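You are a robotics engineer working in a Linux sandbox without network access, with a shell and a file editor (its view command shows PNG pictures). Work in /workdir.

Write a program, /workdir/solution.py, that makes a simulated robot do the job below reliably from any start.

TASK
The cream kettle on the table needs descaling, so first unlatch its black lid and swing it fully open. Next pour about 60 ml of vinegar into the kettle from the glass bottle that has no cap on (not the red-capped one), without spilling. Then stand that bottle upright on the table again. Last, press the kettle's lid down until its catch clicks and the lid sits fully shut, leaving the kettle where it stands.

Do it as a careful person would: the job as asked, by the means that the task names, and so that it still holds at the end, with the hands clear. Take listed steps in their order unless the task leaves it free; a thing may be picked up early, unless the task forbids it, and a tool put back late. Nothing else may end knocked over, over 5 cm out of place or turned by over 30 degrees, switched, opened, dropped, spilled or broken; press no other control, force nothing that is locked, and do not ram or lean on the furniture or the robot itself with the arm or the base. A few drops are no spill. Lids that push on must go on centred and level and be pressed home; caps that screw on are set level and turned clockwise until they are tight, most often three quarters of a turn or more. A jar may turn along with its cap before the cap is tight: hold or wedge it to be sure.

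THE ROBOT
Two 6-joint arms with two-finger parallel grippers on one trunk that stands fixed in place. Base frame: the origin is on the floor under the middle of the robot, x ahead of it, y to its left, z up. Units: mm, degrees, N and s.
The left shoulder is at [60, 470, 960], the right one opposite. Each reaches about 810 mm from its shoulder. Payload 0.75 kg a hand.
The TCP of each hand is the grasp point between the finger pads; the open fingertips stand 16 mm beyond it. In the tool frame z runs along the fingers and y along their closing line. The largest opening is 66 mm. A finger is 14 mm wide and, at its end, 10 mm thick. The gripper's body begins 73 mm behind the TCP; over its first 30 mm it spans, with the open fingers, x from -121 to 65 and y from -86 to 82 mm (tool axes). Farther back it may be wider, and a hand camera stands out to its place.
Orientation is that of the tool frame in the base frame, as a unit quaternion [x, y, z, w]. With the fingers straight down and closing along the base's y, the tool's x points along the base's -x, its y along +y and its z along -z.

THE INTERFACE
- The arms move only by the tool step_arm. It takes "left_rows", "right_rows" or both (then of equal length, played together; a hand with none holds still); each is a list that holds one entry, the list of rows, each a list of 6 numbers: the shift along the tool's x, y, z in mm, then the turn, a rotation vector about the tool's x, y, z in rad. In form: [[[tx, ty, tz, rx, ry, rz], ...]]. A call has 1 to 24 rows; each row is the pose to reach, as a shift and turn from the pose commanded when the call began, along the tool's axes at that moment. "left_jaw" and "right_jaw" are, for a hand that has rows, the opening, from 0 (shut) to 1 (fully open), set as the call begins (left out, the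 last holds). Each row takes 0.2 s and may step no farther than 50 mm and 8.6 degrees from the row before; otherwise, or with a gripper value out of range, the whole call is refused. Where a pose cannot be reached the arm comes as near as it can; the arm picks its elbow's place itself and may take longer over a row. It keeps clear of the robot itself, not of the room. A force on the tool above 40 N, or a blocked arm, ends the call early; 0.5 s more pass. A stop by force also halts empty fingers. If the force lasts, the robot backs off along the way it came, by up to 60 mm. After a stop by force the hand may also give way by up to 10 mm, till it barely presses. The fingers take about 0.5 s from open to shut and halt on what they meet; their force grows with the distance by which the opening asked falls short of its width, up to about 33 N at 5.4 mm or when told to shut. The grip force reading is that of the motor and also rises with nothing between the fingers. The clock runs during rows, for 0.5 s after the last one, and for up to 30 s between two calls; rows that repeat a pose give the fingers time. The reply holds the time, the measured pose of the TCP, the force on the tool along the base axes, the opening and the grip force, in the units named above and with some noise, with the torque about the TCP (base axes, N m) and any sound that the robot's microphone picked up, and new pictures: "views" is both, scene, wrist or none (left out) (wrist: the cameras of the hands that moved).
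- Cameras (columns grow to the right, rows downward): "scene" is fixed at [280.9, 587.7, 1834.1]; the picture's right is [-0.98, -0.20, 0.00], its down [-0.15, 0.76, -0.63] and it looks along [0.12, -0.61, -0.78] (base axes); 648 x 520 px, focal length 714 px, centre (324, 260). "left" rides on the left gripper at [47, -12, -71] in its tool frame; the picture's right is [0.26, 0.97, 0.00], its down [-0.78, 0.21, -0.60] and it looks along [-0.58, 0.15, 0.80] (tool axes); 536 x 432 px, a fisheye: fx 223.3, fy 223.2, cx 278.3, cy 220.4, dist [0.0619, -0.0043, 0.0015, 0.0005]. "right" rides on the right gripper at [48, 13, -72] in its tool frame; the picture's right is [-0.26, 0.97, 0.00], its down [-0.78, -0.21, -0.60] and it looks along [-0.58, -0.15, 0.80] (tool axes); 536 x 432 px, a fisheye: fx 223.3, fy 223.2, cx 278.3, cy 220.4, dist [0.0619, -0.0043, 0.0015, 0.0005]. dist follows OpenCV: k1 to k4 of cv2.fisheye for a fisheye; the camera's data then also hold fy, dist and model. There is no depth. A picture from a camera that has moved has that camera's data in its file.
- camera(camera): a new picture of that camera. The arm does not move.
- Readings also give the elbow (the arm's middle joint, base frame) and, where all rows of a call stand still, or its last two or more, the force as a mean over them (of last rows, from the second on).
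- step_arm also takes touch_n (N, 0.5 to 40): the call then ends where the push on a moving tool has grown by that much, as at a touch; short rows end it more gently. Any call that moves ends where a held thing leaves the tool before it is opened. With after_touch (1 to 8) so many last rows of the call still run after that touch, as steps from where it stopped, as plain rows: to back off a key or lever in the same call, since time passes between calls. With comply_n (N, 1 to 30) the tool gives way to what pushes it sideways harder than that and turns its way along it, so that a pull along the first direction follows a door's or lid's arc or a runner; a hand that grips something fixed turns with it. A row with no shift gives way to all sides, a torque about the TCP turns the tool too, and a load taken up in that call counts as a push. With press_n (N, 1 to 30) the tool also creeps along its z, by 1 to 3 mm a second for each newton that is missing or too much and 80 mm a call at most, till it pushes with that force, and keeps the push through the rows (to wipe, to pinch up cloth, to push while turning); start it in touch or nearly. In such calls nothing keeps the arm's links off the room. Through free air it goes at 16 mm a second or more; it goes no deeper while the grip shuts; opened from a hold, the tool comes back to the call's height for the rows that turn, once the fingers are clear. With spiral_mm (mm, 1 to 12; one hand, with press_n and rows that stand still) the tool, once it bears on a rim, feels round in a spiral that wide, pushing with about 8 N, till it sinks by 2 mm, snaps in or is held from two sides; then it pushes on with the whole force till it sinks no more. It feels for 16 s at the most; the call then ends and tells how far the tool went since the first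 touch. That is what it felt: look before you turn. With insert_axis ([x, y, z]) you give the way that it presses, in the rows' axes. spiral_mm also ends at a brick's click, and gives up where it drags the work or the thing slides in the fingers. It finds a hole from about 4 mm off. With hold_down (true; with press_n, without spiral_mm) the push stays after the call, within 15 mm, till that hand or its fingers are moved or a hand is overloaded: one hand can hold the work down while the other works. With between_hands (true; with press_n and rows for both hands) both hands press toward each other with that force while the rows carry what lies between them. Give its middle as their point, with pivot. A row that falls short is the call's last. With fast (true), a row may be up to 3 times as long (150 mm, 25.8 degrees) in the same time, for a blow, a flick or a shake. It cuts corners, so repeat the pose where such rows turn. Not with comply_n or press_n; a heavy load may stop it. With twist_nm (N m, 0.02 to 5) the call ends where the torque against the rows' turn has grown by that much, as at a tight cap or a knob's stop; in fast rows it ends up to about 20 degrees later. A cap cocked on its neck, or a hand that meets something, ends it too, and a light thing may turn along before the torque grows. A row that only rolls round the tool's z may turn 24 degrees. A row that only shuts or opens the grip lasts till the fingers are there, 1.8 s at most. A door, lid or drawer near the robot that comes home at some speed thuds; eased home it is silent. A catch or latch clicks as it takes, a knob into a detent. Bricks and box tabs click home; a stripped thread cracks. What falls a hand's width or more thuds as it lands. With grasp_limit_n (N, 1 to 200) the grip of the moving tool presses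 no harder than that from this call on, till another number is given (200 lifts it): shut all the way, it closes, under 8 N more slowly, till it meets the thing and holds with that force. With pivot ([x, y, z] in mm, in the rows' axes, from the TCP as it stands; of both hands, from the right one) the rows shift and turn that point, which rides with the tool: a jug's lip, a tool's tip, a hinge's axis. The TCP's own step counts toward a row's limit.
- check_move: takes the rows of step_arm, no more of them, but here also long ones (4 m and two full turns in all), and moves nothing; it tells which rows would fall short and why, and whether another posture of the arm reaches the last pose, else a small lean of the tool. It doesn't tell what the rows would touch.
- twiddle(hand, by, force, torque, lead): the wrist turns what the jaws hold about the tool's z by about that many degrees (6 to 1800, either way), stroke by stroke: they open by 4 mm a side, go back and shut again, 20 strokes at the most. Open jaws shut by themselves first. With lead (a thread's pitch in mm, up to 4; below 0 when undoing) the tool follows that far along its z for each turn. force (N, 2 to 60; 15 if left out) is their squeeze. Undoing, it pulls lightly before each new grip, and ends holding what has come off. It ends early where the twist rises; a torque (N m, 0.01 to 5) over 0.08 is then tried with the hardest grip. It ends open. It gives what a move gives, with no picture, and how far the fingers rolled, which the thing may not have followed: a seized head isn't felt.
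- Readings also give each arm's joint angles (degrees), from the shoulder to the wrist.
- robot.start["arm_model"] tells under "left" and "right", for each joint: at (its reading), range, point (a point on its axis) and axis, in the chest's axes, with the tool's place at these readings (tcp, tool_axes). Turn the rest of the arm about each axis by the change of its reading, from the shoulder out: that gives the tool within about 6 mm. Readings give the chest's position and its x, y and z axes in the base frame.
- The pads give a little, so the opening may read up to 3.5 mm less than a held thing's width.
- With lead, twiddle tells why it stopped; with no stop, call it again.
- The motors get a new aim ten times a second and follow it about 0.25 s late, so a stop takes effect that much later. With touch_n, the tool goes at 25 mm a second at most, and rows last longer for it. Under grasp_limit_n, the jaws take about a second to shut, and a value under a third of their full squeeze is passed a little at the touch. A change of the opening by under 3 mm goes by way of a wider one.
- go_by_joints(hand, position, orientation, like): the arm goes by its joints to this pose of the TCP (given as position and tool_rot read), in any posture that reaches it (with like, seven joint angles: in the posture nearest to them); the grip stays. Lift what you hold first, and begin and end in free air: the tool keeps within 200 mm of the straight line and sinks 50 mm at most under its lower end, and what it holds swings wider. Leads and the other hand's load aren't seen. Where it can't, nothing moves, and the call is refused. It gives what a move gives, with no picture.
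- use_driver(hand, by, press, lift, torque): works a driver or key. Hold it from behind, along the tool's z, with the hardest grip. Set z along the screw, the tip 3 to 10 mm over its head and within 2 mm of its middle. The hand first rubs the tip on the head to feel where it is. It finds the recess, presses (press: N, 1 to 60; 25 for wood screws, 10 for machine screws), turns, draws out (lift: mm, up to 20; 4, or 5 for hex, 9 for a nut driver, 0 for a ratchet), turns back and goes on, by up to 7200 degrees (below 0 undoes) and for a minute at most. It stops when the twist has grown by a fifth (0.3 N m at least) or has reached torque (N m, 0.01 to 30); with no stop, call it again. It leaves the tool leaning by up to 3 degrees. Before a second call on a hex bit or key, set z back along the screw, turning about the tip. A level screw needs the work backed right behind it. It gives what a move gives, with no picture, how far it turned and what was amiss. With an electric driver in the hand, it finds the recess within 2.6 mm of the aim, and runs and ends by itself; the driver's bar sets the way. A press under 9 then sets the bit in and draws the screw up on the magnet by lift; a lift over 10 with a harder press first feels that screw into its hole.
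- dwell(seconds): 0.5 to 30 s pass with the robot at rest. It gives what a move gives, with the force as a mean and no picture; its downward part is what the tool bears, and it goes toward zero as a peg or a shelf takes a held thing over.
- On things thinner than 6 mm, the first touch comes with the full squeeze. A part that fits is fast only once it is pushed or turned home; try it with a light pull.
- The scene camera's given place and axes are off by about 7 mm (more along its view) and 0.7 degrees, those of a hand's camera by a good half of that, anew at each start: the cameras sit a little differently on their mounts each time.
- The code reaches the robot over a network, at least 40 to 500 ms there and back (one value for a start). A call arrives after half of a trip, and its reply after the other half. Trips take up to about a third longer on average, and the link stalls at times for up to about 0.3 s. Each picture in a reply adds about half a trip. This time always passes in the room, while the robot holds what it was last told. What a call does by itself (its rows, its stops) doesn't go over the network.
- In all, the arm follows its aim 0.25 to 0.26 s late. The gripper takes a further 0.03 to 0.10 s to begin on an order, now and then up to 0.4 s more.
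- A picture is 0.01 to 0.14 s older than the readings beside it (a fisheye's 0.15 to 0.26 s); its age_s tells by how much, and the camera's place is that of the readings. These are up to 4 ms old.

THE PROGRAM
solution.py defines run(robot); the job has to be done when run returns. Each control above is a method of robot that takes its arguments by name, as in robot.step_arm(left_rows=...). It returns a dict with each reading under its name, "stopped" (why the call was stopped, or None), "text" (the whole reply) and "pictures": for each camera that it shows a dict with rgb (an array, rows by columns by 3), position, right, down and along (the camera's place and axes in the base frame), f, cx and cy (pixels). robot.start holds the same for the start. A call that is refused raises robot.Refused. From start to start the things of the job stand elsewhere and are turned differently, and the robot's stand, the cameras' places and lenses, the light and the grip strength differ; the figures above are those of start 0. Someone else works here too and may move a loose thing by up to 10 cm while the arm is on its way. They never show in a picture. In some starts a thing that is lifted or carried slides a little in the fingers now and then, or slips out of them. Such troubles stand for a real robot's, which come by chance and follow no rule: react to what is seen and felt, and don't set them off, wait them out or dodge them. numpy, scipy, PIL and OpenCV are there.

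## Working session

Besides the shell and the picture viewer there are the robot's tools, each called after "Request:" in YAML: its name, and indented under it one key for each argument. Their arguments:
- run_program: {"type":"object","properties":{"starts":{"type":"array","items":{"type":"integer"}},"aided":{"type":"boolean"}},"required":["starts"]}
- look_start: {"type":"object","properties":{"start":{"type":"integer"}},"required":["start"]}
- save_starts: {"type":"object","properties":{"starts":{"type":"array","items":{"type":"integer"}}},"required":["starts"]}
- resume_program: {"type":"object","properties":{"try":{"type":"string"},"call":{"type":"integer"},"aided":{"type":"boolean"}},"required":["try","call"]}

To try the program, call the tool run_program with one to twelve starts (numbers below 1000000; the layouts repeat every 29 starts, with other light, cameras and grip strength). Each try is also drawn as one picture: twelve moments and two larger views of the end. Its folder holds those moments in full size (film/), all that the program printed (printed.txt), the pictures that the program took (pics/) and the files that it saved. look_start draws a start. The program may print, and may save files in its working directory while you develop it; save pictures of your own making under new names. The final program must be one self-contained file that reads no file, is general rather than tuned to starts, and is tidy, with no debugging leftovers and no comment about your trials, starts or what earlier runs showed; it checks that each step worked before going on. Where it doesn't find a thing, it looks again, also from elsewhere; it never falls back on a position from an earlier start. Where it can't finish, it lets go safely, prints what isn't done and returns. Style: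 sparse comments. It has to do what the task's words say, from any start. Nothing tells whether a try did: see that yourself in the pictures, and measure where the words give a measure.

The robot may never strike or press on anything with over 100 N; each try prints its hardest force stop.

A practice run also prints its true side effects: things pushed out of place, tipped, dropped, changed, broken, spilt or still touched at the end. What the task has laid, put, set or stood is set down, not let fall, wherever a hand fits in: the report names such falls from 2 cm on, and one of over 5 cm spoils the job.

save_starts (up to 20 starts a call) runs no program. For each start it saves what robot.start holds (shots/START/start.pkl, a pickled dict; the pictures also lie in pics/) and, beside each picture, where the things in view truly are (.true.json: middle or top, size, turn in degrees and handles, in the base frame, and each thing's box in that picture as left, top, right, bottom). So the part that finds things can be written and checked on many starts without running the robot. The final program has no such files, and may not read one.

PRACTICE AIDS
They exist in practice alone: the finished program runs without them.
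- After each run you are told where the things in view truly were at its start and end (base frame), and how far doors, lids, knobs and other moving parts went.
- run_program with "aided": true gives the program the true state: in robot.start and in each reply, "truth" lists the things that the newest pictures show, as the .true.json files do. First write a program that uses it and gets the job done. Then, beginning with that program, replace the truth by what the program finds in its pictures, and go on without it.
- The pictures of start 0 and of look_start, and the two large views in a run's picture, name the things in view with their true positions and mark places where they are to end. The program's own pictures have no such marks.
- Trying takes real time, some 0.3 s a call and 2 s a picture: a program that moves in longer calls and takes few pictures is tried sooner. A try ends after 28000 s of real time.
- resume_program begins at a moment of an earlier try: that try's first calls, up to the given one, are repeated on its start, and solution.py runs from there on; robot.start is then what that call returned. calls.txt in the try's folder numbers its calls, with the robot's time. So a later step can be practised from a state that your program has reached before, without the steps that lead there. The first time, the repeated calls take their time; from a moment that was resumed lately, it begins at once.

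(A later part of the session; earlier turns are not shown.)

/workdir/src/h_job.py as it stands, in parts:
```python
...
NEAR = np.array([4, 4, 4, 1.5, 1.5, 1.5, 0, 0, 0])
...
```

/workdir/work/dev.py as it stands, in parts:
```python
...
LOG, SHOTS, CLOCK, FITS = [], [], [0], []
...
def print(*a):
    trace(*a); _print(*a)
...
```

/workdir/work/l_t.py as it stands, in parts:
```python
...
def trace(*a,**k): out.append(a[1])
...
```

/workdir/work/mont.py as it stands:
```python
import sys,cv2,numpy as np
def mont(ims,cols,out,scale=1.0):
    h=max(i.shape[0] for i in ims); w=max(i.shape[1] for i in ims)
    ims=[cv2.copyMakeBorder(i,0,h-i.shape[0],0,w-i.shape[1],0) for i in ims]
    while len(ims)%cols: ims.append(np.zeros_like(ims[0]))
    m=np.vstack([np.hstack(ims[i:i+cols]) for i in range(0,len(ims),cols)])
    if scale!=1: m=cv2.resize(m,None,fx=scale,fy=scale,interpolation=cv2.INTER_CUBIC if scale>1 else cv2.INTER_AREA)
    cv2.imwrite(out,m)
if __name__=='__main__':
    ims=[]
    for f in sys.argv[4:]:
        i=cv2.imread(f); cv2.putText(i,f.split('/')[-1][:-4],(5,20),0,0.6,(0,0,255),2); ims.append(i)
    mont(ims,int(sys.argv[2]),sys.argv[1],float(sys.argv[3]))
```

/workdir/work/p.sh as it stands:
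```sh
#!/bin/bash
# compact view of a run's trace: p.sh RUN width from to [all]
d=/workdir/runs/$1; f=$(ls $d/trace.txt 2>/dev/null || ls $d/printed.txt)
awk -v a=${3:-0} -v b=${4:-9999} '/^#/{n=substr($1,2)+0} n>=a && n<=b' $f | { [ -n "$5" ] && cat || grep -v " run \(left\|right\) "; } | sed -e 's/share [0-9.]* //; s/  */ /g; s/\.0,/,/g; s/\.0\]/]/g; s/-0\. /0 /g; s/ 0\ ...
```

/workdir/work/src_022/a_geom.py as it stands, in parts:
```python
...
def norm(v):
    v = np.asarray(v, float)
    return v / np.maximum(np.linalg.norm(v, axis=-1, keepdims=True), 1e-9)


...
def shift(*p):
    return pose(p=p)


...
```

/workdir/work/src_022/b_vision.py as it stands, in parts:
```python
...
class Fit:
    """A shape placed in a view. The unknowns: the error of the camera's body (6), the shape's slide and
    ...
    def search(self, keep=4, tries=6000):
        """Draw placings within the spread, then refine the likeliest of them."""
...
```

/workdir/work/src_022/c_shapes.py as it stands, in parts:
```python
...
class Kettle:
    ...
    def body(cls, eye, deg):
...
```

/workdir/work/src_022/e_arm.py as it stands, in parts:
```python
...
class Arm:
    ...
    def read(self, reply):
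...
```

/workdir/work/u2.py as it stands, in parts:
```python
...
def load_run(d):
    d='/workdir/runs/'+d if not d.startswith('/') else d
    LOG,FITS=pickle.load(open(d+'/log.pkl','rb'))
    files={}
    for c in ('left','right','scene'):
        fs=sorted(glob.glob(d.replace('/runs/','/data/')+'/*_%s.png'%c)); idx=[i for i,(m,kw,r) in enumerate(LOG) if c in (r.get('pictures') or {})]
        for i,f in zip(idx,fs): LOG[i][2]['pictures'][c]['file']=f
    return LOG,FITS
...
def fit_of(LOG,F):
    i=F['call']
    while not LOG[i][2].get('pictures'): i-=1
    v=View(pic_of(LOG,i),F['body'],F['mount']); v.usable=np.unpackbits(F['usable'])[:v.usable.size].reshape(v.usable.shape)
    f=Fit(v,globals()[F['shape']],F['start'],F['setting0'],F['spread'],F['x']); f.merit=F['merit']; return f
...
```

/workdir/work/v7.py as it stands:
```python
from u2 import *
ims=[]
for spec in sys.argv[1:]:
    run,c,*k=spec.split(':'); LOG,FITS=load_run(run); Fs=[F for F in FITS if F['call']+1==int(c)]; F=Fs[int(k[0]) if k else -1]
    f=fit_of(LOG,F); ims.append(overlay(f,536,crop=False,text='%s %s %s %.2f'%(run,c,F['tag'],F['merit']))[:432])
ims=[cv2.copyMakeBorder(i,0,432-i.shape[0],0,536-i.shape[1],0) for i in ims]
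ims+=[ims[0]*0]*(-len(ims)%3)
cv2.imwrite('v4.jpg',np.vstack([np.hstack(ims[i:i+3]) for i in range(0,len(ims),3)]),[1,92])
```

View /workdir/work/v4.jpg

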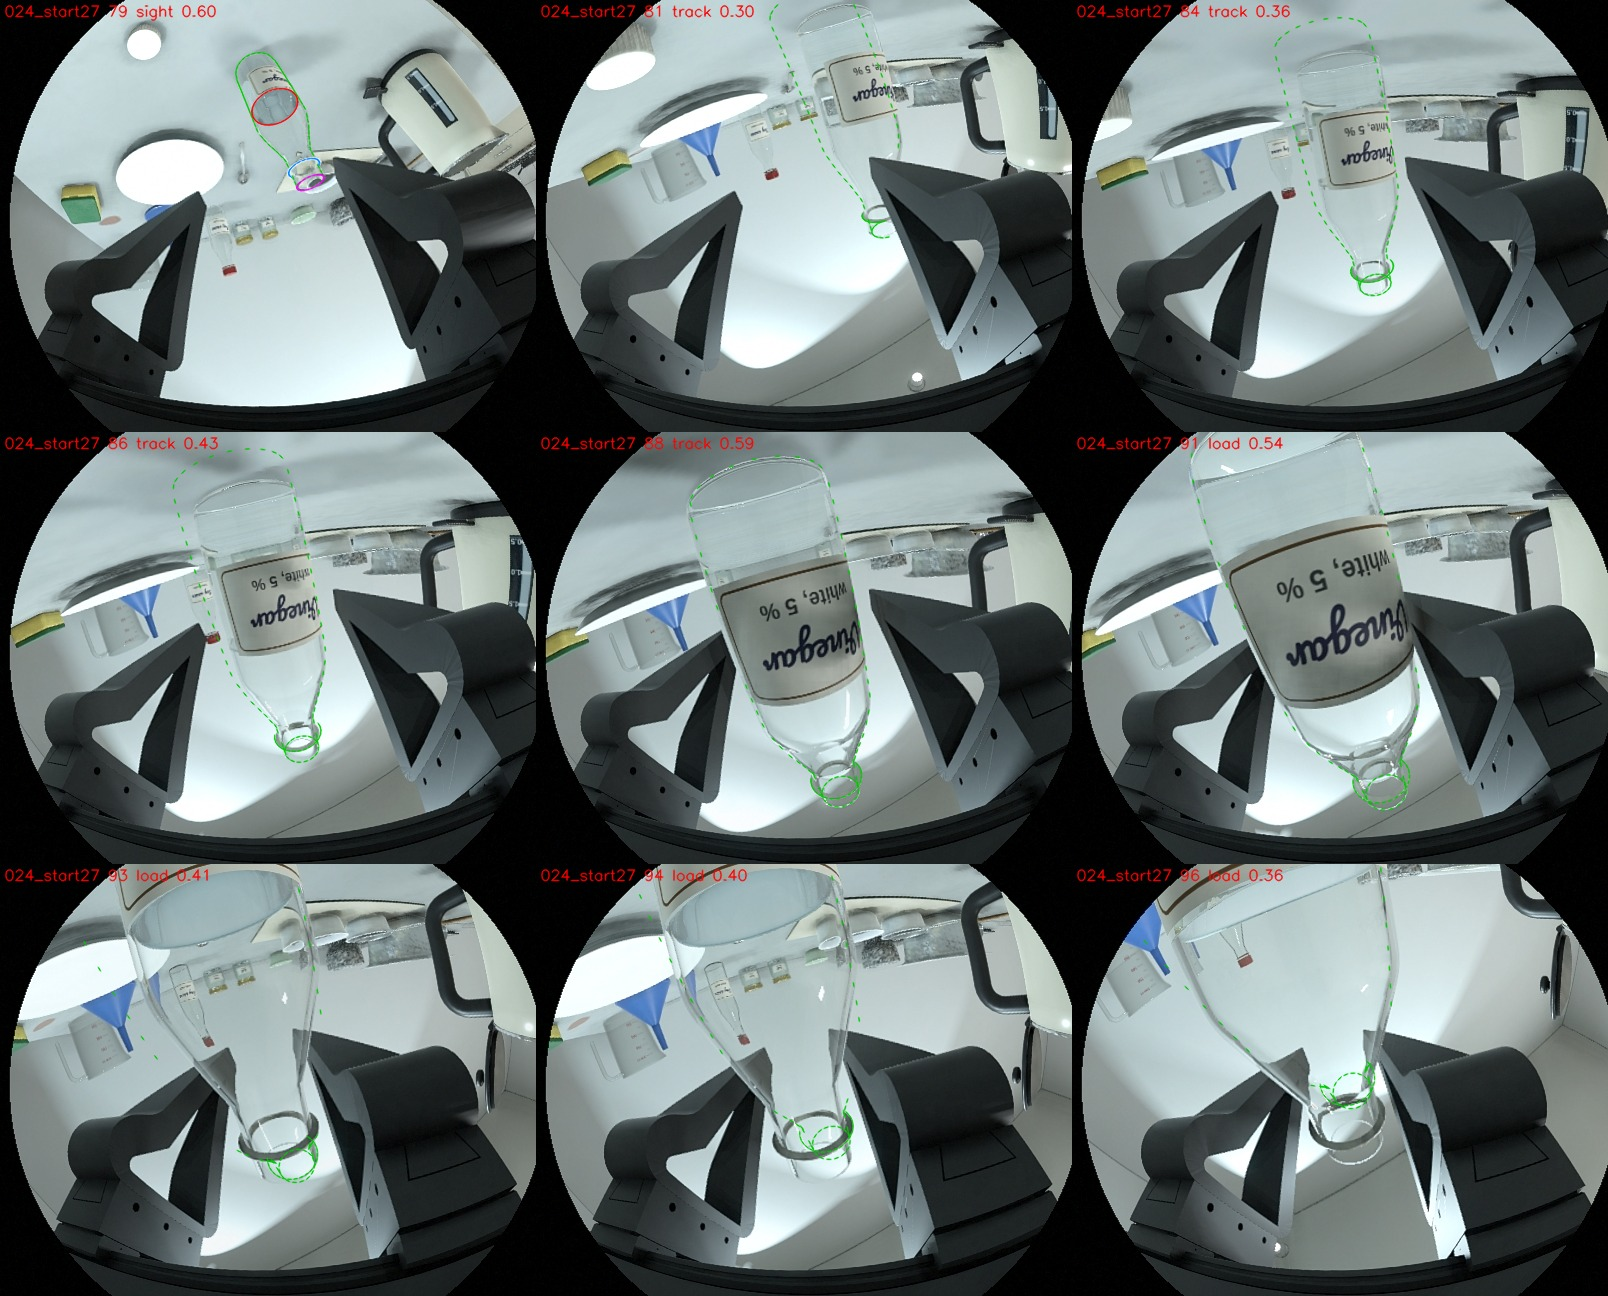

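```bash
cd /workdir/work; cat > r_rel.py <<'EOF'
import glob,re
for d in sorted(glob.glob('/workdir/runs/02[1-9]_*/trace.txt')):
    L=open(d).read().split('\n'); plan=None; step=None; sw=[]
    for i,l in enumerate(L):
        if 'STEP' in l: step=l.split()[-1]; sw=[]
        if 'lid plan' in l: plan=' '.join(l.split()[5:])
        if ' swung ' in l: sw.append(l)
        if 'let go' in l and step=='open_lid':
            m=[re.search(r'seen ([-\d.]+) dragged (\[.*?\]) ([\d.]+) ([-\d.]+) (\[\[.*)',s) for s in sw]
            fell='click' in L[i-1]
            run=[x for x in L[i-3:i] if ' run ' in x][-1]
            print(d.split('/')[-2],plan,'FELL' if fell else '    ','true',[x.group(4) for x in m[-3:]],'open',m[0].group(3),m[-1].group(3),run.split('open')[-1],'drag',m[-1].group(2),m[-1].group(5)[-22:], l.split('go')[-1]); step=None
EOF
python3 r_rel.py | sed 's/  */ /g'; cd ..; work/p.sh 024_start23 210 14 44 all | grep -v "FIT\|edges"
```

```text
021_start12 left (90, 25, 180) true ['64.9', '73.5', '82.0'] open 23.3 23.2 23.2 drag [0.4 0.3 1.1] 9.0, 918.0], -95.0, 0] [-0.1 -0.1 0. ]
021_start13 left (90, 20, 180) true ['69.8', '76.2', '82.0'] open 23.4 23.1 23.1 drag [ 0.1 -0.2 1. ] 7.0, 918.0], -94.0, 0] [-0. 0.8 -0.1]
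021_start14 left (170, 80, 0) true ['66.3', '76.3', '82.0'] open 23.2 23.1 23.1 drag [6.7 1.2 0.5] 48.0, 919.0], 85.0, 1] [ 0.5 -1.3 1.9]
021_start8 right (90, 20, 180) true ['74.5', '81.9', '82.0'] open 23.4 22.9 22.9 drag [ 5.8 -1.5 0.4] 2.0, 919.0], -82.0, 2] [1.2 0.9 0.4]
023_start14 left (170, 80, 0) true ['63.3', '74.3', '82.0'] open 23.3 23.2 23.2 drag [5.8 1.5 0.8] 48.0, 918.0], 85.0, 1] [ 0.1 -0.3 0.5]
023_start15 right (90, 15, 180) FELL true ['61.7', '71.6', '82.0'] open 23.4 22.8 23.2 drag [1.1 0.2 1.4] 9.0, 918.0], -72.0, 0] [-0. 0.4 0.1]
023_start15 right (90, 15, 180) true ['61.5', '74.2', '82.0'] open 23.7 23.1 23.1 drag [ 3.6 -2.8 1.3] 6.0, 918.0], -73.0, 0] [0.2 0.1 0.1]
023_start16 left (90, 15, 180) true ['59.0', '70.5', '82.0'] open 23.4 23.4 23.4 drag [1.3 0.3 1. ] 2.0, 918.0], -87.0, 0] [ 0. -0.2 -0. ]
023_start17 left (220, 70, 180) true ['60.8', '71.2', '80.5'] open 23.2 23.2 23.2 drag [ 0.6 -1.2 1.3] 38.0, 918.0], 57.0, 0] [1.4 0.9 0.7]
023_start18 right (90, 25, 180) true ['81.3', '82.0', '82.0'] open 23.4 22.3 22.3 drag [7.9 1.2 0.1] 32.0, 918.0], -6.0, 0] [ 0.4 -2.1 -0.1]
023_start19 left (310, 20, 180) true ['59.1', '70.2', '80.3'] open 23.4 23.4 23.4 drag [ 2.8 -0.4 2. ] 07.0, 918.0], 78.0, 0] [ 0.4 -0.9 0.2]
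024_start16 left (90, 15, 180) true ['60.0', '71.2', '82.0'] open 22.9 22.9 22.9 drag [1.9 0.4 0.6] 2.0, 918.0], -87.0, 0] [-0.1 -0.1 0.1]
024_start20 left (270, 40, 180) true ['60.7', '72.9', '82.0'] open 23.5 23.2 23.2 drag [4.1 2.2 1.6] 2.0, 919.0], 139.0, 1] [ 0.7 -0.3 0.1]
024_start21 left (110, 70, 180) true ['61.0', '73.1', '82.0'] open 23.3 23.1 23.1 drag [ 4.4 -0.9 1. ] 92.0, 918.0], 78.0, 0] [ 0.3 0.8 -0.2]
024_start22 right (70, 15, 180) true ['64.6', '74.1', '82.0'] open 23.2 23.3 23.3 drag [ 4.2 -2.1 -0.1] 6.0, 918.0], -81.0, 0] [ 2.7 0.3 -0. ]
024_start23 left (50, 80, 0) FELL true ['68.4', '74.8', '82.0'] open 23.1 22.2 22.2 drag [ 2.8 -3.2 0.1] .0, 918.0], -131.0, 0] [-0.8 0.9 -0.1]
024_start23 left (100, 60, 0) FELL true ['64.1', '73.2', '82.0'] open 23.4 22.1 22.0 drag [ 1.7 -3.8 0.5] .0, 918.0], -130.0, 0] [-0.1 -0.2 0.2]
024_start23 left (110, 40, 180) true ['71.4', '77.4', '82.0'] open 23.5 23.3 23.0 drag [ 2.8 -2.7 0.3] .0, 918.0], -128.0, 0] [-0.6 0.6 0.4]
024_start24 right (100, 25, 180) true ['60.7', '72.9', '82.0'] open 23.2 23.4 23.4 drag [ 2.7 0.9 -0.6] 9.0, 918.0], -23.0, 0] [ 1.1 -1.9 -0.1]
024_start25 left (270, 25, 180) true ['63.5', '73.0', '81.6'] open 23.1 22.8 22.8 drag [ 0.1 1.5 -0.1] 71.0, 918.0], 15.0, 0] [ 0.1 0.3 -0.3]
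024_start26 right (100, 30, 180) true ['73.0', '78.7', '82.0'] open 23.3 23.2 23.2 drag [9.6 3.4 1.4] 2.0, 918.0], -33.0, 0] [ 1.1 -2.6 0.6]
024_start27 right (100, 15, 180) FELL true ['53.5', '64.1', '74.7'] open 23.3 23.2 23.3 drag [-3.8 2.2 1.2] 1.0, 918.0], -11.0, 0] [ 0.6 -1.3 0.3]
024_start27 left (270, 15, 180) true ['59.5', '72.5', '82.0'] open 23.2 23.2 23.2 drag [-0.5 1.3 -0.5] 1.0, 918.0], -11.0, 0] [-0.1 0.1 0. ]
024_start28 left (150, 60, 180) true ['67.1', '75.2', '82.0'] open 23.3 23.4 23.4 drag [3.2 2.1 1.3] 77.0, 918.0], 80.0, 0] [-0.8 -1.5 -1.8]
#15 62s run left 1 at [ 453.8 137.5 1049.1] err [-0.7 0.5 0.8] q [-40. 31. 47. -2. 98. 40.] trim [ 0 0.2 0.4 -0.4 -0.4 0 ] F [-5.2 4.8 -8.1] open 47.9
#17 67s run left 6 at [ 448.8 131.4 1064.3] err [1.7 1.5 0.8] q [-46. 32. 43. 12. 100. 38.] trim [ 0 0.2 0.4 -0.4 -0.4 0 ] F [-14.6 17.7 -11.4] open 23.1
#18 67s swung 12 seen 10.0 dragged [ 0.2 -0.5 -0.4] 23.1 9.2 [[419, 101, 918], -132, 0]
#19 72s run left 6 at [ 443.2 124.2 1077.6] err [1.5 1. 0.5] q [-51. 34. 39. 25. 104. 36.] trim [ 0 0.2 0.4 -0.4 -0.4 0 ] F [-13.4 20.8 -10.6] open 23.0
#20 72s swung 23 seen 19.8 dragged [-0.1 -0.8 0 ] 23.0 18.4 [[419, 101, 918], -132, 0]
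#21 75s run left 6 at [ 436.4 116.3 1087.9] err [0.3 0.6 1.1] q [-56. 37. 36. 37. 107. 37.] trim [ 0 0.2 0.4 -0.4 -0.4 0 ] F [-15.2 24. -9.7] open 23.0
#22 75s swung 31 seen 27.8 dragged [ 0.1 -0.9 -0.2] 23.0 26.7 [[419, 101, 918], -132, 0]
#23 79s run left 6 at [ 428.4 107.2 1096.6] err [0.2 0.8 0.7] q [-61. 40. 33. 49. 110. 38.] trim [ 0 0.2 0.4 -0.4 -0.4 0 ] F [-14.9 27.1 -9.2] open 23.0
#24 79s swung 39 seen 36.7 dragged [-0.4 -0.9 0.1] 23.0 35.2 [[419, 101, 918], -132, 0]
#25 82s run left 6 at [ 418.1 96. 1104.1] err [-0.7 0.2 1.5] q [-65. 44. 31. 62. 112. 39.] trim [ 0 0.2 0.4 -0.4 -0.4 0 ] F [-12.8 27.5 -8.4] open 22.9
#26 82s swung 49 seen 46.8 dragged [-0.2 -0.8 0.2] 22.9 44.9 [[419, 101, 918], -133, 0]
#27 86s run left 6 at [ 409.9 87.8 1107.1] err [-0.3 1.2 0.2] q [-67. 47. 32. 72. 113. 41.] trim [ 0 0.2 0.4 -0.4 -0.4 0 ] F [-6.1 13.1 0.2] open 22.6
#28 86s swung 57 seen 54.0 dragged [-0.6 -0.7 0.4] 22.6 51.7 [[419, 101, 918], -133, 0]
#29 89s run left 6 at [ 401. 78.3 1108.8] err [0. 1. 0.5] q [-69. 49. 35. 82. 114. 41.] trim [ 0 0.2 0.4 -0.4 -0.4 0 ] F [-0.2 -1. 5.3] open 22.5
#30 89s swung 65 seen 60.7 dragged [-0.3 -1.1 1.3] 22.5 58.9 [[419, 101, 918], -132, 0]
#31 93s run left 6 at [ 390.2 65.9 1108.7] err [-0.5 -0.1 1. ] q [-71. 52. 37. 93. 115. 41.] trim [ 0 0.2 0.4 -0.4 -0.4 0 ] F [-3.2 6.3 3.8] open 22.3
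#32 93s swung 73 seen 69.8 dragged [ 0.1 -1.5 1.9] 22.3 68.4 [[419, 100, 918], -132, 0]
#33 96s run left 6 at [ 383.1 58.2 1107.2] err [-1.1 0.2 0.9] q [-72. 54. 39. 100. 116. 42.] trim [ 0 0.2 0.4 -0.4 -0.4 0 ] F [-0.6 -2.7 5.6] open 22.1
#34 96s swung 78 seen 75.6 dragged [ 0.5 -2.6 1.3] 22.1 74.8 [[419, 100, 918], -132, 0]
#35 101s run left 6 at [ 374.1 47.8 1103. ] err [-0.7 -1. -0.8] q [-72. 56. 43. 110. 117. 42.] trim [ 0 0.2 0.4 -0.4 -0.4 0 ] F [ 2.8 -11.6 6.7] open 22.2
#36 101s swung 82 seen 81.5 dragged [ 2.8 -3.2 0.1] 22.2 82.0 [[418, 99, 918], -131, 0]
#37 103s run left 1 at [ 374.2 47.9 1102.8] err [ 0.1 0.1 -0.2] q [-72. 56. 42. 110. 117. 42.] trim [ 0 0.2 0.4 -0.4 -0.4 0 ] F [ 2.9 -15.3 -0.6] open 22.2
#38 105s HEARD ['heard: click']
#38 105s let go [-0.8 0.9 -0.1]
#39 107s run left 4 at [ 358.1 29.3 1090.7] err [ 2.7 -0.6 -1.8] q [-74. 62. 35. 111. 118. 46.] trim [0 0.3 -0.1 -0.2 -0.1 0.1] F [-6.5 27.6 1.3] open 56.1
#41 111s run left 3 at [ 335.3 7.7 1076.5] err [ 1.2 0.3 -1.1] q [-77. 66. 30. 113. 117. 49.] trim [-0.1 0.2 0.1 -0.2 -0.1 0 ] F [-6.4 28.5 2.4] open 56.1
#42 112s run left 1 at [ 329.3 1.5 1071.8] err [ 1.2 -0.4 -0.8] q [-78. 66. 30. 113. 117. 49.] trim [-0.2 0.1 0.2 -0.3 0 -0.2] F [-4.4 14.5 3.2] open 56.1
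#43 112s Trouble: the lid did not stay open
#43 112s STEP recover
```

```bash
cd /workdir/work; cat > r_rel2.py <<'EOF'
import glob,re
for d in sorted(glob.glob('/workdir/runs/02[1-9]_*/trace.txt')):
    L=open(d).read().split('\n'); plan=None; step=None; sw=[]
    for i,l in enumerate(L):
        if 'STEP' in l: step=l.split()[-1]; sw=[]
        if 'lid plan' in l: plan=' '.join(l.split()[5:])
        if ' swung ' in l: sw.append(l)
        if 'let go' in l and step=='open_lid':
            m=[re.search(r'seen ([-\d.]+) dragged (\[.*?\]) ([\d.]+) ([-\d.]+) (\[\[.*)',s) for s in sw]
            after=[re.search(r'setting ([-\d.]+) lid ([-\d.]+)',x).groups() for x in L[i:i+12] if 'FIT watch' in x]
            print(d.split('/')[-2],plan,'err',' '.join('%4.1f'%(float(x.group(1))-float(x.group(4))) for x in m),after); step=None
EOF
python3 r_rel2.py; python3 v7.py 024_start27:24 024_start27:26 024_start27:28 024_start23:36 024_start23:80 023_start18:27
```

```text
021_start12 left (90, 25, 180) err  1.5  1.8  1.7  2.3  2.4  2.3  2.9  2.4 [('84.0', '81.9'), ('83.6', '81.9')]
021_start13 left (90, 20, 180) err  1.1  1.4  2.0  2.4  2.5  2.9  2.9  2.6 [('84.2', '82.0'), ('83.9', '82.0')]
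021_start14 left (170, 80, 0) err -1.0 -1.1 -1.4  0.3 -0.1 -0.9 -0.5  0.0 [('81.0', '82.0'), ('81.2', '82.0')]
021_start8 right (90, 20, 180) err -1.0  0.3  1.3  1.0  0.7 -0.8 -2.0 -3.0  0.3 [('82.8', '81.9'), ('83.7', '81.9')]
023_start14 left (170, 80, 0) err -1.6 -1.7 -1.5  0.9  0.2 -0.6 -0.3 -0.2 [('81.1', '82.0'), ('81.2', '82.0')]
023_start15 right (90, 15, 180) err -1.3 -0.3  0.7  1.2 -0.3  1.1  2.0  1.6 [('-2.5', '-0.0'), ('-2.1', '-0.0')]
023_start15 right (90, 15, 180) err -1.4 -0.6  0.5  0.5  0.1  0.2  0.3  2.0 [('83.5', '81.8'), ('82.7', '81.8')]
023_start16 left (90, 15, 180) err  0.8  1.1  1.8  1.8  2.3  2.6  0.7 [('83.2', '82.0'), ('83.3', '82.0')]
023_start17 left (220, 70, 180) err -0.9 -1.4 -0.7  0.8  0.8  1.5  2.5  2.9 [('85.1', '82.0'), ('84.8', '82.0')]
023_start18 right (90, 25, 180) err -0.4  0.1  1.0  2.8  3.8  4.2  4.0 -1.8 -3.3 -0.4 [('82.2', '81.9'), ('-5.0', '81.9')]
023_start19 left (310, 20, 180) err -0.1  0.5  0.8  0.7  3.8  5.5  5.0 [('85.7', '82.0'), ('85.7', '82.0')]
024_start16 left (90, 15, 180) err  0.9  1.4  1.5  1.5  1.8  2.2  0.9 [('83.1', '81.8'), ('83.3', '81.8')]
024_start20 left (270, 40, 180) err -1.2 -0.1  0.2  0.4  0.7  0.8  1.7 [('82.2', '82.0'), ('82.3', '82.0')]
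024_start21 left (110, 70, 180) err -0.2  0.3 -0.4  1.1  1.1  0.6  0.8 [('82.1', '82.0'), ('82.4', '82.0')]
024_start22 right (70, 15, 180) err -1.6  0.9  0.1  0.6  0.9  1.4  1.2  2.0 [('83.9', '82.0'), ('84.1', '82.0')]
024_start23 left (50, 80, 0) err  0.8  1.4  1.1  1.5  1.9  2.3  1.8  1.4  0.8 -0.5 [('-0.6', '-0.0'), ('-0.4', '-0.0')]
024_start23 left (100, 60, 0) err  0.9  1.0  1.3  2.0  1.6  0.9  0.3  0.3 -0.4 [('-0.6', '-0.0'), ('-0.3', '-0.0')]
024_start23 left (110, 40, 180) err  0.6  1.2  1.2  1.5  1.0  0.7  1.4  0.6 -0.7 [('81.2', '82.0'), ('81.2', '82.0')]
024_start24 right (100, 25, 180) err -0.2 -0.9 -0.2  1.2  0.2  2.2 -0.3 [('81.2', '81.8'), ('81.0', '81.8')]
024_start25 left (270, 25, 180) err -0.5 -0.3  0.0 -0.2 -1.4  0.3  1.9  2.3 [('83.5', '81.8'), ('82.8', '81.8')]
024_start26 right (100, 30, 180) err -0.6 -0.6 -4.5  0.1  0.1  0.3 -0.4 -1.2 -0.7 [('81.2', '81.9'), ('81.3', '81.9')]
024_start27 right (100, 15, 180) err  0.2  1.8  0.1  5.1 11.5 11.8  2.1 [('78.9', '-0.0'), ('0.0', '-0.0')]
024_start27 left (270, 15, 180) err -0.3  0.2  0.6  1.1  1.1  3.3  4.7 [('83.4', '81.7'), ('85.0', '81.7')]
024_start28 left (150, 60, 180) err -0.7 -0.7 -0.8 -0.1 -0.6 -0.5 -0.2 -0.1 -0.4 [('81.4', '81.8'), ('81.5', '81.8')]
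```

View /workdir/work/v4.jpg

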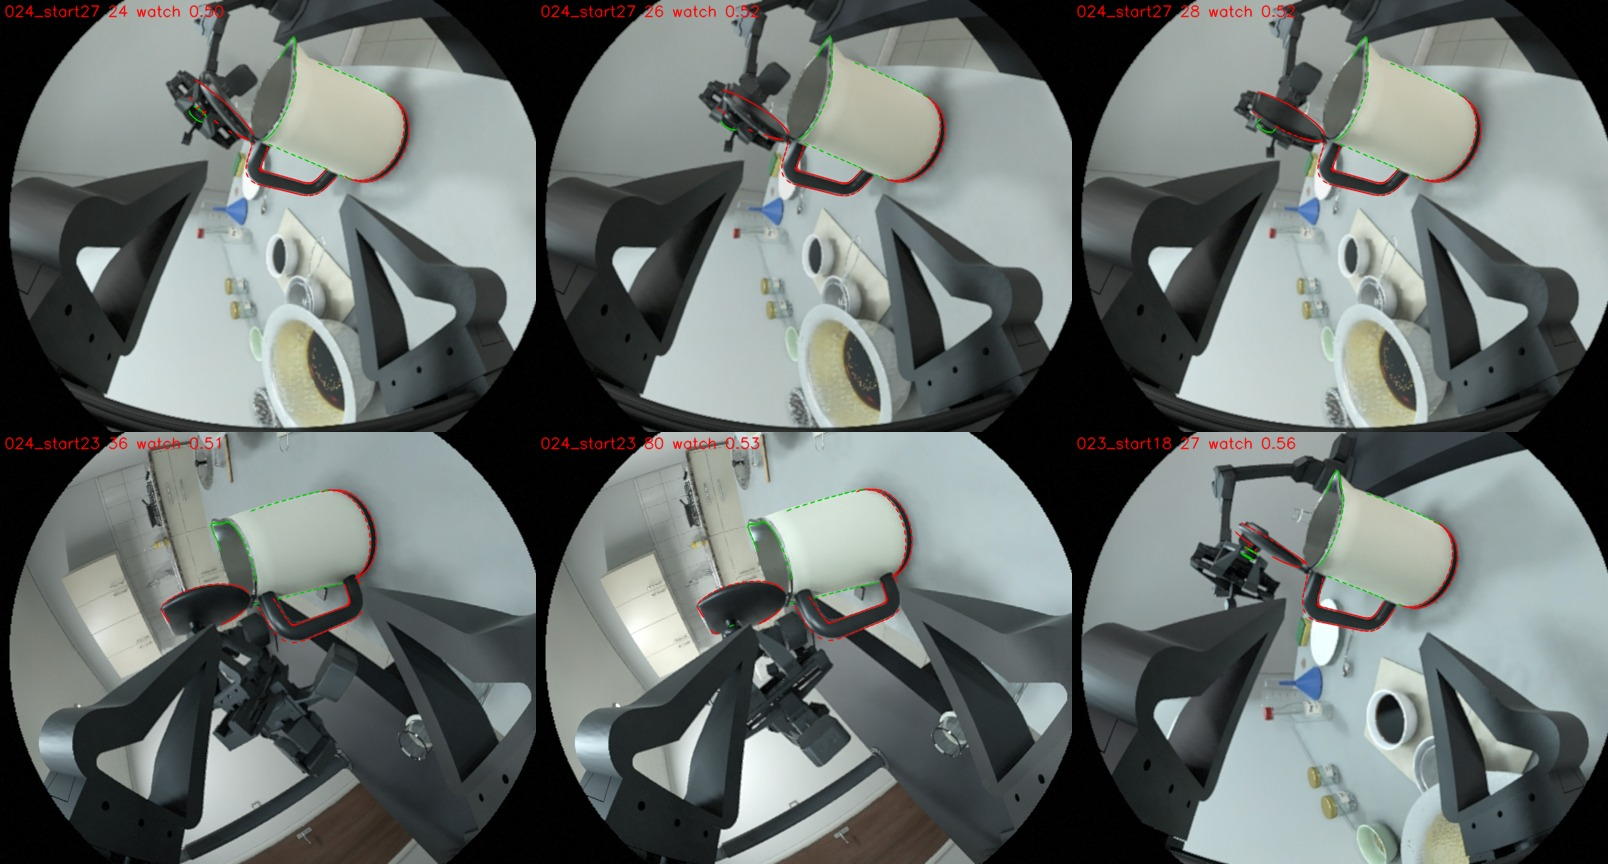

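```bash
cd /workdir/work; cat > r_tr.py <<'EOF'
from u2 import *
for d in sorted(glob.glob('/workdir/runs/02[1-9]_*/log.pkl')):
    run=d.split('/')[-2]; LOG,FITS=load_run(run)
    for a,F in zip(FITS,FITS[1:]):
        if F['shape']=='Bottle' and F['tag']=='track' and a['tag'] in('sight','wide'):
            f=fit_of(LOG,F); v=f.view; out=[]
            t0=time.time()
            for sp in ([11,11,11,3,3,3],[15,15,15,3,3,3]):
                g=Fit(v,Bottle,F['start'],F['setting0'],sp+[0]*4).search(keep=8,tries=12000)
                h=Fit(v,Bottle,v.body@g.held,F['setting0'],[*NEAR,0]).search()
                out.append('%.2f %.2f %s'%(g.merit,h.merit,(h.held@shift(0,0,75))[:3,3].round(0)))
            print(run,F['call']+1,'%.2f'%F['merit'],(f.held@shift(0,0,75))[:3,3].round(0),'|',' | '.join(out),'%.1fs'%(time.time()-t0),flush=True)
EOF
python3 r_tr.py
```

```text
021_start12 51 0.54 [-9.  1. 90.] | 0.64 0.64 [-10.   0.  86.] | 0.64 0.64 [-10.   0.  86.] 2.3s
021_start13 55 0.59 [ -1. -23.  91.] | 0.59 0.62 [ -0. -23.  90.] | 0.62 0.61 [ -0. -23.  90.] 2.4s
021_start14 54 0.62 [13. 10. 99.] | 0.61 0.62 [13. 10. 99.] | 0.63 0.62 [13. 10. 99.] 2.0s
021_start14 348 0.62 [ 13.   7. 102.] | 0.60 0.60 [ 14.   6. 105.] | 0.60 0.59 [ 14.   6. 105.] 1.7s
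021_start8 47 0.66 [-4. -3. 87.] | 0.68 0.69 [-4. -3. 87.] | 0.58 0.67 [-4. -3. 88.] 2.0s
021_start8 121 0.67 [-4. -4. 88.] | 0.65 0.66 [-4. -4. 87.] | 0.68 0.68 [-4. -4. 87.] 1.8s
022_start13 7 0.58 [  2. -26.  89.] | 0.58 0.61 [  2. -26.  88.] | 0.60 0.61 [  2. -26.  88.] 2.0s
023_start14 52 0.55 [ 16.   4. 103.] | 0.54 0.56 [ 16.   4. 104.] | 0.55 0.58 [ 15.   4. 102.] 1.7s
023_start15 94 0.52 [ 5. 19. 94.] | 0.65 0.65 [ 4. 18. 92.] | 0.54 0.54 [ 5. 19. 95.] 1.6s
023_start16 52 0.58 [  1. -14.  89.] | 0.60 0.61 [  1. -14.  88.] | 0.60 0.60 [  1. -14.  88.] 1.8s
023_start17 48 0.59 [-5.  4. 91.] | 0.59 0.60 [-5.  4. 90.] | 0.55 0.55 [-9.  4. 95.] 1.8s
023_start18 58 0.52 [ 6. -1. 93.] | 0.52 0.52 [ 7. -1. 93.] | 0.52 0.52 [ 7. -1. 93.] 2.1s
023_start18 136 0.52 [  7. -10.  94.] | 0.55 0.56 [10. -8. 91.] | 0.50 0.51 [-26. -14. 131.] 2.4s
023_start19 49 0.59 [ -1. -17.  97.] | 0.60 0.61 [ -2. -17.  96.] | 0.62 0.63 [ -2. -17.  96.] 2.0s
024_start16 54 0.58 [  2. -15.  87.] | 0.60 0.61 [  2. -15.  87.] | 0.60 0.61 [  2. -15.  87.] 2.0s
024_start20 52 0.62 [ 8. -8. 96.] | 0.63 0.63 [ 8. -8. 96.] | 0.63 0.63 [ 8. -8. 96.] 2.0s
024_start21 46 0.51 [ 4. 23. 96.] | 0.54 0.55 [ 2. 24. 97.] | 0.53 0.55 [ 2. 24. 97.] 2.2s
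024_start22 55 0.57 [ 5. 27. 97.] | 0.60 0.59 [ 5. 27. 97.] | 0.59 0.59 [ 4. 27. 98.] 2.3s
024_start23 143 0.61 [ 3. -2. 91.] | 0.61 0.61 [ 3. -2. 91.] | 0.60 0.61 [ 3. -2. 91.] 2.0s
024_start24 50 0.51 [ 0. 26. 90.] | 0.53 0.55 [ 3. 26. 86.] | 0.54 0.56 [-0. 26. 89.] 2.4s
024_start25 45 0.52 [ 18.  34. 106.] | 0.56 0.60 [ 17.  34. 107.] | 0.57 0.58 [ 16.  34. 107.] 2.3s
024_start25 90 0.53 [ 18.  33. 105.] | 0.57 0.58 [ 17.  33. 106.] | 0.59 0.60 [ 17.  33. 107.] 2.1s
024_start26 51 0.47 [-8.  3. 88.] | 0.62 0.62 [-9.  3. 84.] | 0.62 0.62 [-9.  3. 84.] 1.8s
024_start27 81 0.30 [25. 36. 85.] | 0.47 0.50 [ 12.  45. 100.] | 0.50 0.50 [ 12.  45. 101.] 1.9s
024_start27 128 0.14 [-13.  -8.  95.] | 0.14 0.14 [-7. -7. 90.] | 0.15 0.15 [-13.  -7.  93.] 2.7s
024_start27 135 0.12 [-12.  -5.  92.] | 0.14 0.15 [-13.  -5.  89.] | 0.15 0.16 [-30.  -7.  80.] 2.9s
024_start27 143 0.11 [-7. -8. 93.] | 0.12 0.13 [-7. -8. 90.] | 0.13 0.14 [  0. -11.  61.] 2.9s
024_start28 50 0.52 [ 1. -9. 91.] | 0.52 0.52 [ 1. -9. 91.] | 0.53 0.53 [ 1. -9. 91.] 2.1s
```

```bash
cd /workdir; python3 - <<'EOF'
import glob,re,numpy as np
for d in sorted(glob.glob('runs/02[1-9]_*/trace.txt')):
    L=open(d).read().split('\n'); step=None; out=[]
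    for i,l in enumerate(L):
        if 'STEP' in l: step=l.split()[-1]
        m=re.search(r'slid \[(.*?)\] in all \[(.*?)\] ([\d.]+)',l)
        if m:
            v=np.array(m.group(1).split(),float)
            if np.linalg.norm(v/[5,1,3,1,2.5,1])>1: out.append('%s %s %s o%s m%s'%(l.split()[0],step,v[::2],m.group(3),re.search(r'merit ([\d.]+)',L[i-1]).group(1)))
    print(d.split('/')[1],' | '.join(out))
EOF
work/p.sh 024_start25 220 52 104 | grep -v "edges\|level steps" | cut -c1-200
```

```text
021_start12 #81 pour [-0.5  3.   2.1] o56.8 m0.64 | #105 pour [2.6 2.6 3. ] o55.8 m0.58 | #150 gauge [16.   0.2  6. ] o55.7 m0.48
021_start13 #86 pour [-4.4  1.6  2. ] o56.3 m0.59 | #114 pour [3.7 2.  0.3] o55.5 m0.59 | #130 gauge [10.1  0.1  2.5] o55.5 m0.50
021_start14 #209 pour [1.  4.7 3.2] o55.5 m0.62 | #283 gauge [9.6 1.8 0.1] o55.5 m0.53 | #295 pour [5.6 0.5 0.8] o55.5 m0.64 | #372 pour [-2.3  0.4  2.3] o56.8 m0.65 | #390 stand_bottle [0.3 3.8 1.2] o55.7 m0.59
021_start8 #59 gauge [8.2 0.2 2. ] o55.8 m0.60 | #69 pour [ 9.9  3.2 -0.8] o55.9 m0.60 | #142 pour [6.5 1.7 1.1] o55.7 m0.64 | #159 gauge [ 5.2 -0.7  1.9] o55.7 m0.56 | #187 gauge [15.6  4.   0.9] o55.8 m0.58 | #196 stand_bottle [ 0.7  2.  -2.1] o55.0 m0.56
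022_start13 
023_start14 #105 pour [-4.1  3.   1.6] o56.2 m0.63 | #119 gauge [ 6.4  1.8 -0.9] o55.9 m0.53
023_start15 #116 pour [3.8 0.5 3. ] o55.7 m0.52 | #151 pour [ 7.7  0.3 -0.1] o55.7 m0.59
023_start16 
023_start17 #122 stand_bottle [8.5 1.  1.6] o55.6 m0.48
023_start18 #100 gauge [5.9 3.  1.5] o55.8 m0.49 | #103 gauge [10.5 -1.2  1. ] o55.8 m0.47 | #112 stand_bottle [ 1.2  1.5 -2.1] o55.8 m0.51 | #149 take_bottle [-1.6  3.2 -2.3] o56.0 m0.45 | #153 pour [ 9.2 -2.8  5.3] o55.9 m0.52 | #158 pour [ 7.  -1.   1.3] o55.9 m0.58 | #162 pour [-1.1  2.2 -2.2] o55.9 m0.53 | #186 pour [5.9 2.3 5.9] o56.0 m0.57 | #190 pour [ 1.1 -3.   2.4] o56.0 m0.54
023_start19 #61 gauge [-4.6 -0.4  1.6] o56.0 m0.50 | #71 pour [ 6.3  1.1 -0.5] o55.8 m0.54 | #127 stand_bottle [ 5.7  1.5 -1. ] o55.8 m0.43
024_start16 
024_start20 
024_start21 #124 stand_bottle [0.6 3.5 1.1] o56.4 m0.46
024_start22 
024_start23 #196 pour [10.3  3.9 -1.4] o55.8 m0.55 | #228 pour [ 4.4  1.8 -0.6] o55.8 m0.55 | #241 gauge [ 3.4 -0.5  1.9] o55.8 m0.49
024_start24 
024_start25 #58 take_bottle [24.2  4.7 -0.1] o55.7 m0.56 | #138 pour [3.1 2.2 3.7] o55.5 m0.61
024_start26 #132 stand_bottle [-5.6 -0.6  0.9] o55.9 m0.41
024_start27 #93 take_bottle [12.8  4.  21.1] o34.4 m0.41 | #94 stand_bottle [19.8  9.1 -1.8] o34.4 m0.40 | #96 stand_bottle [16.9 -1.5 21.4] o33.0 m0.36
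024_start28 #105 pour [-5.5  2.9 -1. ] o57.1 m0.58 | #109 pour [ 2.4 -2.8  1.6] o57.1 m0.58
#53 146s FIT track Bottle merit 0.46 support 36 x [-1.1 2.2 0.8 0 0 0.3 0 0 0 0 ] setting 80.5 lid 81.8 [397, 71, 918] 15.0 0 [447, -85, 911] 0
#56 151s FIT load Bottle merit 0.46 support 36 x [0 0 0 0 0 0 0 0 0 0.] setting -1.0 lid 81.8 [397, 71, 918] 15.0 0 [447, -84, 912] 0
#58 155s FIT load Bottle merit 0.56 support 40 x [-0.8 0 0 0 0.2 0 0 0 0 0 ] setting -1.0 lid 81.8 [397, 71, 918] 15.0 0 [443, -87, 945] 2
#58 155s slid [24.2 0 4.7 0 -0.1 0 ] in all [0 0 0 0 0 0.] 55.7
#58 155s STEP gauge
#60 167s FIT load Bottle merit 0.53 support 38 x [-0.3 0 0 0 0.1 0 0 0 0 0 ] setting -1.0 lid 81.8 [397, 71, 918] 15.0 0 [411, -169, 1076] 0
#60 167s slid [ 3.4 0 -1.5 0 0.8 0 ] in all [24.2 0 4.7 0 -0.1 0 ] 55.7
#63 179s FIT gauge Bottle merit 0.65 support 51 x [ -0.6 24.8 -15.8 -0.2 0.9 0 0 0 0 0 ] setting 80.7 lid 81.8 [397, 71, 918] 15.0 0 [413, -168, 1078] 0
#63 179s GAUGED 80.7 mm, 0.0 ml after tilt None
#63 179s STEP stand_bottle
#66 189s FIT load Bottle merit 0.55 support 39 x [-0.2 0 0 0 0.1 0 0 0 0 0 ] setting -1.0 lid 81.8 [397, 71, 918] 15.0 0 [413, -168, 1078] 0
#66 189s slid [ 3.6 0 -1.5 0 0.7 0 ] in all [24.2 0 4.7 0 -0.1 0 ] 55.7
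#68 196s FIT load Bottle merit 0.55 support 40 x [0 0 0 0 0 0 0 0 0 0.] setting -1.0 lid 81.8 [397, 71, 918] 15.0 0 [446, -84, 969] 1
#68 196s slid [ 2.4 0 -1.5 0 1.1 0 ] in all [24.2 0 4.7 0 -0.1 0 ] 55.7
#78 208s set down -4 [1.8 0.1 3.8] [-10.7 -9.7 9.2] {'name': 'vinegar bottle', 'centre': [447, -85, 912], 'size': [58, 58, 183], 'yaw': -35, 'tilt': 0, 'foot_top_z': [820, 1003]}
#83 214s FIT track Bottle merit 0.55 support 44 x [-1.9 -5. 1.5 1.1 -1.1 -0.2 0 0 0 0 ] setting 80.7 lid 81.8 [397, 71, 918] 15.0 0 [447, -85, 911] 0
#85 223s STEP locate
#86 223s FIT locate Kettle merit 0.60 support 105 x [ 0.4 2. 7.9 -0.5 -0.3 0.7 0.7 0.4 0 0 ] setting 82.0 lid 81.8 [397, 71, 918] 15.0 0 [447, -85, 911] 0
#86 223s FIT locate Bottle merit 0.65 support 75 x [-1.2 1.5 8.7 -0.1 0 -0.1 0.8 5. 0 0.7] setting 81.3 lid 81.8 [397, 71, 918] 15.0 0 [447, -85, 911] 0
#86 223s STEP take_bottle
#88 245s FIT sight Bottle merit 0.59 support 67 x [ -1. -1.3 -11.1 -2.2 -2.7 1.9 6.7 17.1 0 0 ] setting 80.7 lid 81.8 [397, 71, 918] 15.0 0 [447, -85, 911] 0
#90 251s FIT track Bottle merit 0.53 support 46 x [ 1.9 -24.5 -13.6 5.8 -1.6 -1.7 0 0 0 0 ] setting 80.7 lid 81.8 [397, 71, 918] 15.0 0 [447, -85, 911] 0
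#92 253s FIT track Bottle merit 0.57 support 50 x [ 5.3 2.6 -5.1 -0.4 0.8 0 0 0 0 0 ] setting 80.7 lid 81.8 [397, 71, 918] 15.0 0 [447, -85, 911] 0
#94 255s FIT track Bottle merit 0.58 support 47 x [ 1.3 2.7 -0.9 -0.2 0.6 0.1 0 0 0 0 ] setting 80.7 lid 81.8 [397, 71, 918] 15.0 0 [447, -85, 911] 0
#96 258s FIT track Bottle merit 0.51 support 41 x [ 0.9 2.5 -5.9 0 0 0.4 0 0 0 0 ] setting 80.7 lid 81.8 [397, 71, 918] 15.0 0 [453, -80, 911] 0
#99 262s FIT load Bottle merit 0.46 support 35 x [-0.4 0 0 0 0.1 0 0 0 0 0 ] setting -1.0 lid 81.8 [397, 71, 918] 15.0 0 [452, -79, 912] 0
#101 266s FIT load Bottle merit 0.45 support 36 x [ 0.2 0 0.1 0 -0.1 0 0 0 0 0 ] setting -1.0 lid 81.8 [397, 71, 918] 15.0 0 [451, -77, 972] 1
#101 266s slid [-1.9 0 0.1 0 0.2 0 ] in all [0 0 0 0 0 0.] 57.3
#101 266s STEP pour
#101 266s pour plan (170, -90, 260) [ 64. 2. 110. -77. -31. 68.] 3.3464456368524402
#103 272s FIT sight Kettle merit 0.46 support 62 x [ 1.2 -0.3 5.8 -0.1 0 1.1 6.3 16.2 -0.2 0 ] setting 82.0 lid 81.8 [397, 71, 918] 15.0 0 [452, -77, 975] 1
```

```bash
cd /workdir; sed -n 1,58p src/a_geom.py; cat work/t_plan2.py
```

```text
import contextlib
import copy
import math

import cv2
import numpy as np
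from scipy.spatial.distance import cdist
from scipy.spatial.transform import Rotation

X, Y, UP = np.eye(3)


# ---- Geometry ----

def norm(v):
    v = np.asarray(v, float)
    return v / np.maximum(np.linalg.norm(v, axis=-1, keepdims=True), 1e-9)


def turn(axis, deg):
    return cv2.Rodrigues(norm(axis) * math.radians(deg))[0]


def rotvec(R):
    return Rotation.from_matrix(R).as_rotvec()


def pose(R=np.eye(3), p=(0, 0, 0)):
    T = np.eye(4)
    T[:3, :3], T[:3, 3] = R, p
    return T


def shift(*p):
    return pose(p=p)


def nudge(x):
    return pose(cv2.Rodrigues(np.radians(x[3:6]))[0], x[:3])


def inv(T):
    return pose(T[:3, :3].T, -T[:3, :3].T @ T[:3, 3])


def apply(T, points):
    return np.asarray(points, float) @ T[:3, :3].T + T[:3, 3]


def heading(deg):
    return turn(UP, deg)[:, 0]


def bearing(v):
    return math.degrees(math.atan2(v[1], v[0]))


def gap(A, B):
from u2 import *
home=np.array([0,-19.2,90.9,0,108.9,0.])
class R:
    def __init__(s,st): s.start=st
for i in (range(29) if len(sys.argv)<2 else map(int,sys.argv[1:])):
    s,t=start(i); J=Job(R(s)); W=J.world; W.kettle.place=kpose(t); W.bottle.place=bpose(t); t0=time.time()
    W.kettle.setting=82; c=plan_pick(W,'right'); az,q=c[1]
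    o=plan_overlook(W,'right',az,q,W.whole_arm('left',home),[]); 
    r0=[len(timed(route(W,'right',a,b,W.whole_arm('left',home)))) for a,b in ((home,o[1]),(o[1],q))]
    load=inv(at_bottle(np.eye(4),az)); W.holder,W.load='right',load
    g=plan_gauge(W,'right','left',[]); t1=time.time(); gr,gl=g[1]
    how,qs=plan_pour(W,'right',gr,[])[1]; wc,w=plan_watch(W,'right','left',how,qs,[]); t2=time.time(); out=[]
    for side,a,b,o in (('left',home,gl,gr),('left',gl,w,gr),('right',gr,qs[0],w),('right',qs[0],gr,w),('left',w,gl,gr),('left',gl,home,gr),('left',w,home,qs[0])):
        try: out.append(len(timed(route(W,side,a,b,W.whole_arm('left' if side=='right' else 'right',o)))))
        except Trouble: out.append(None)
    print(i,round(c[0]),r0,round(g[0]),gr.round(),gl.round(),how,qs[0].round(),round(wc),out,'t',round(t1-t0),round(t2-t1),round(time.time()-t2),flush=True)
```

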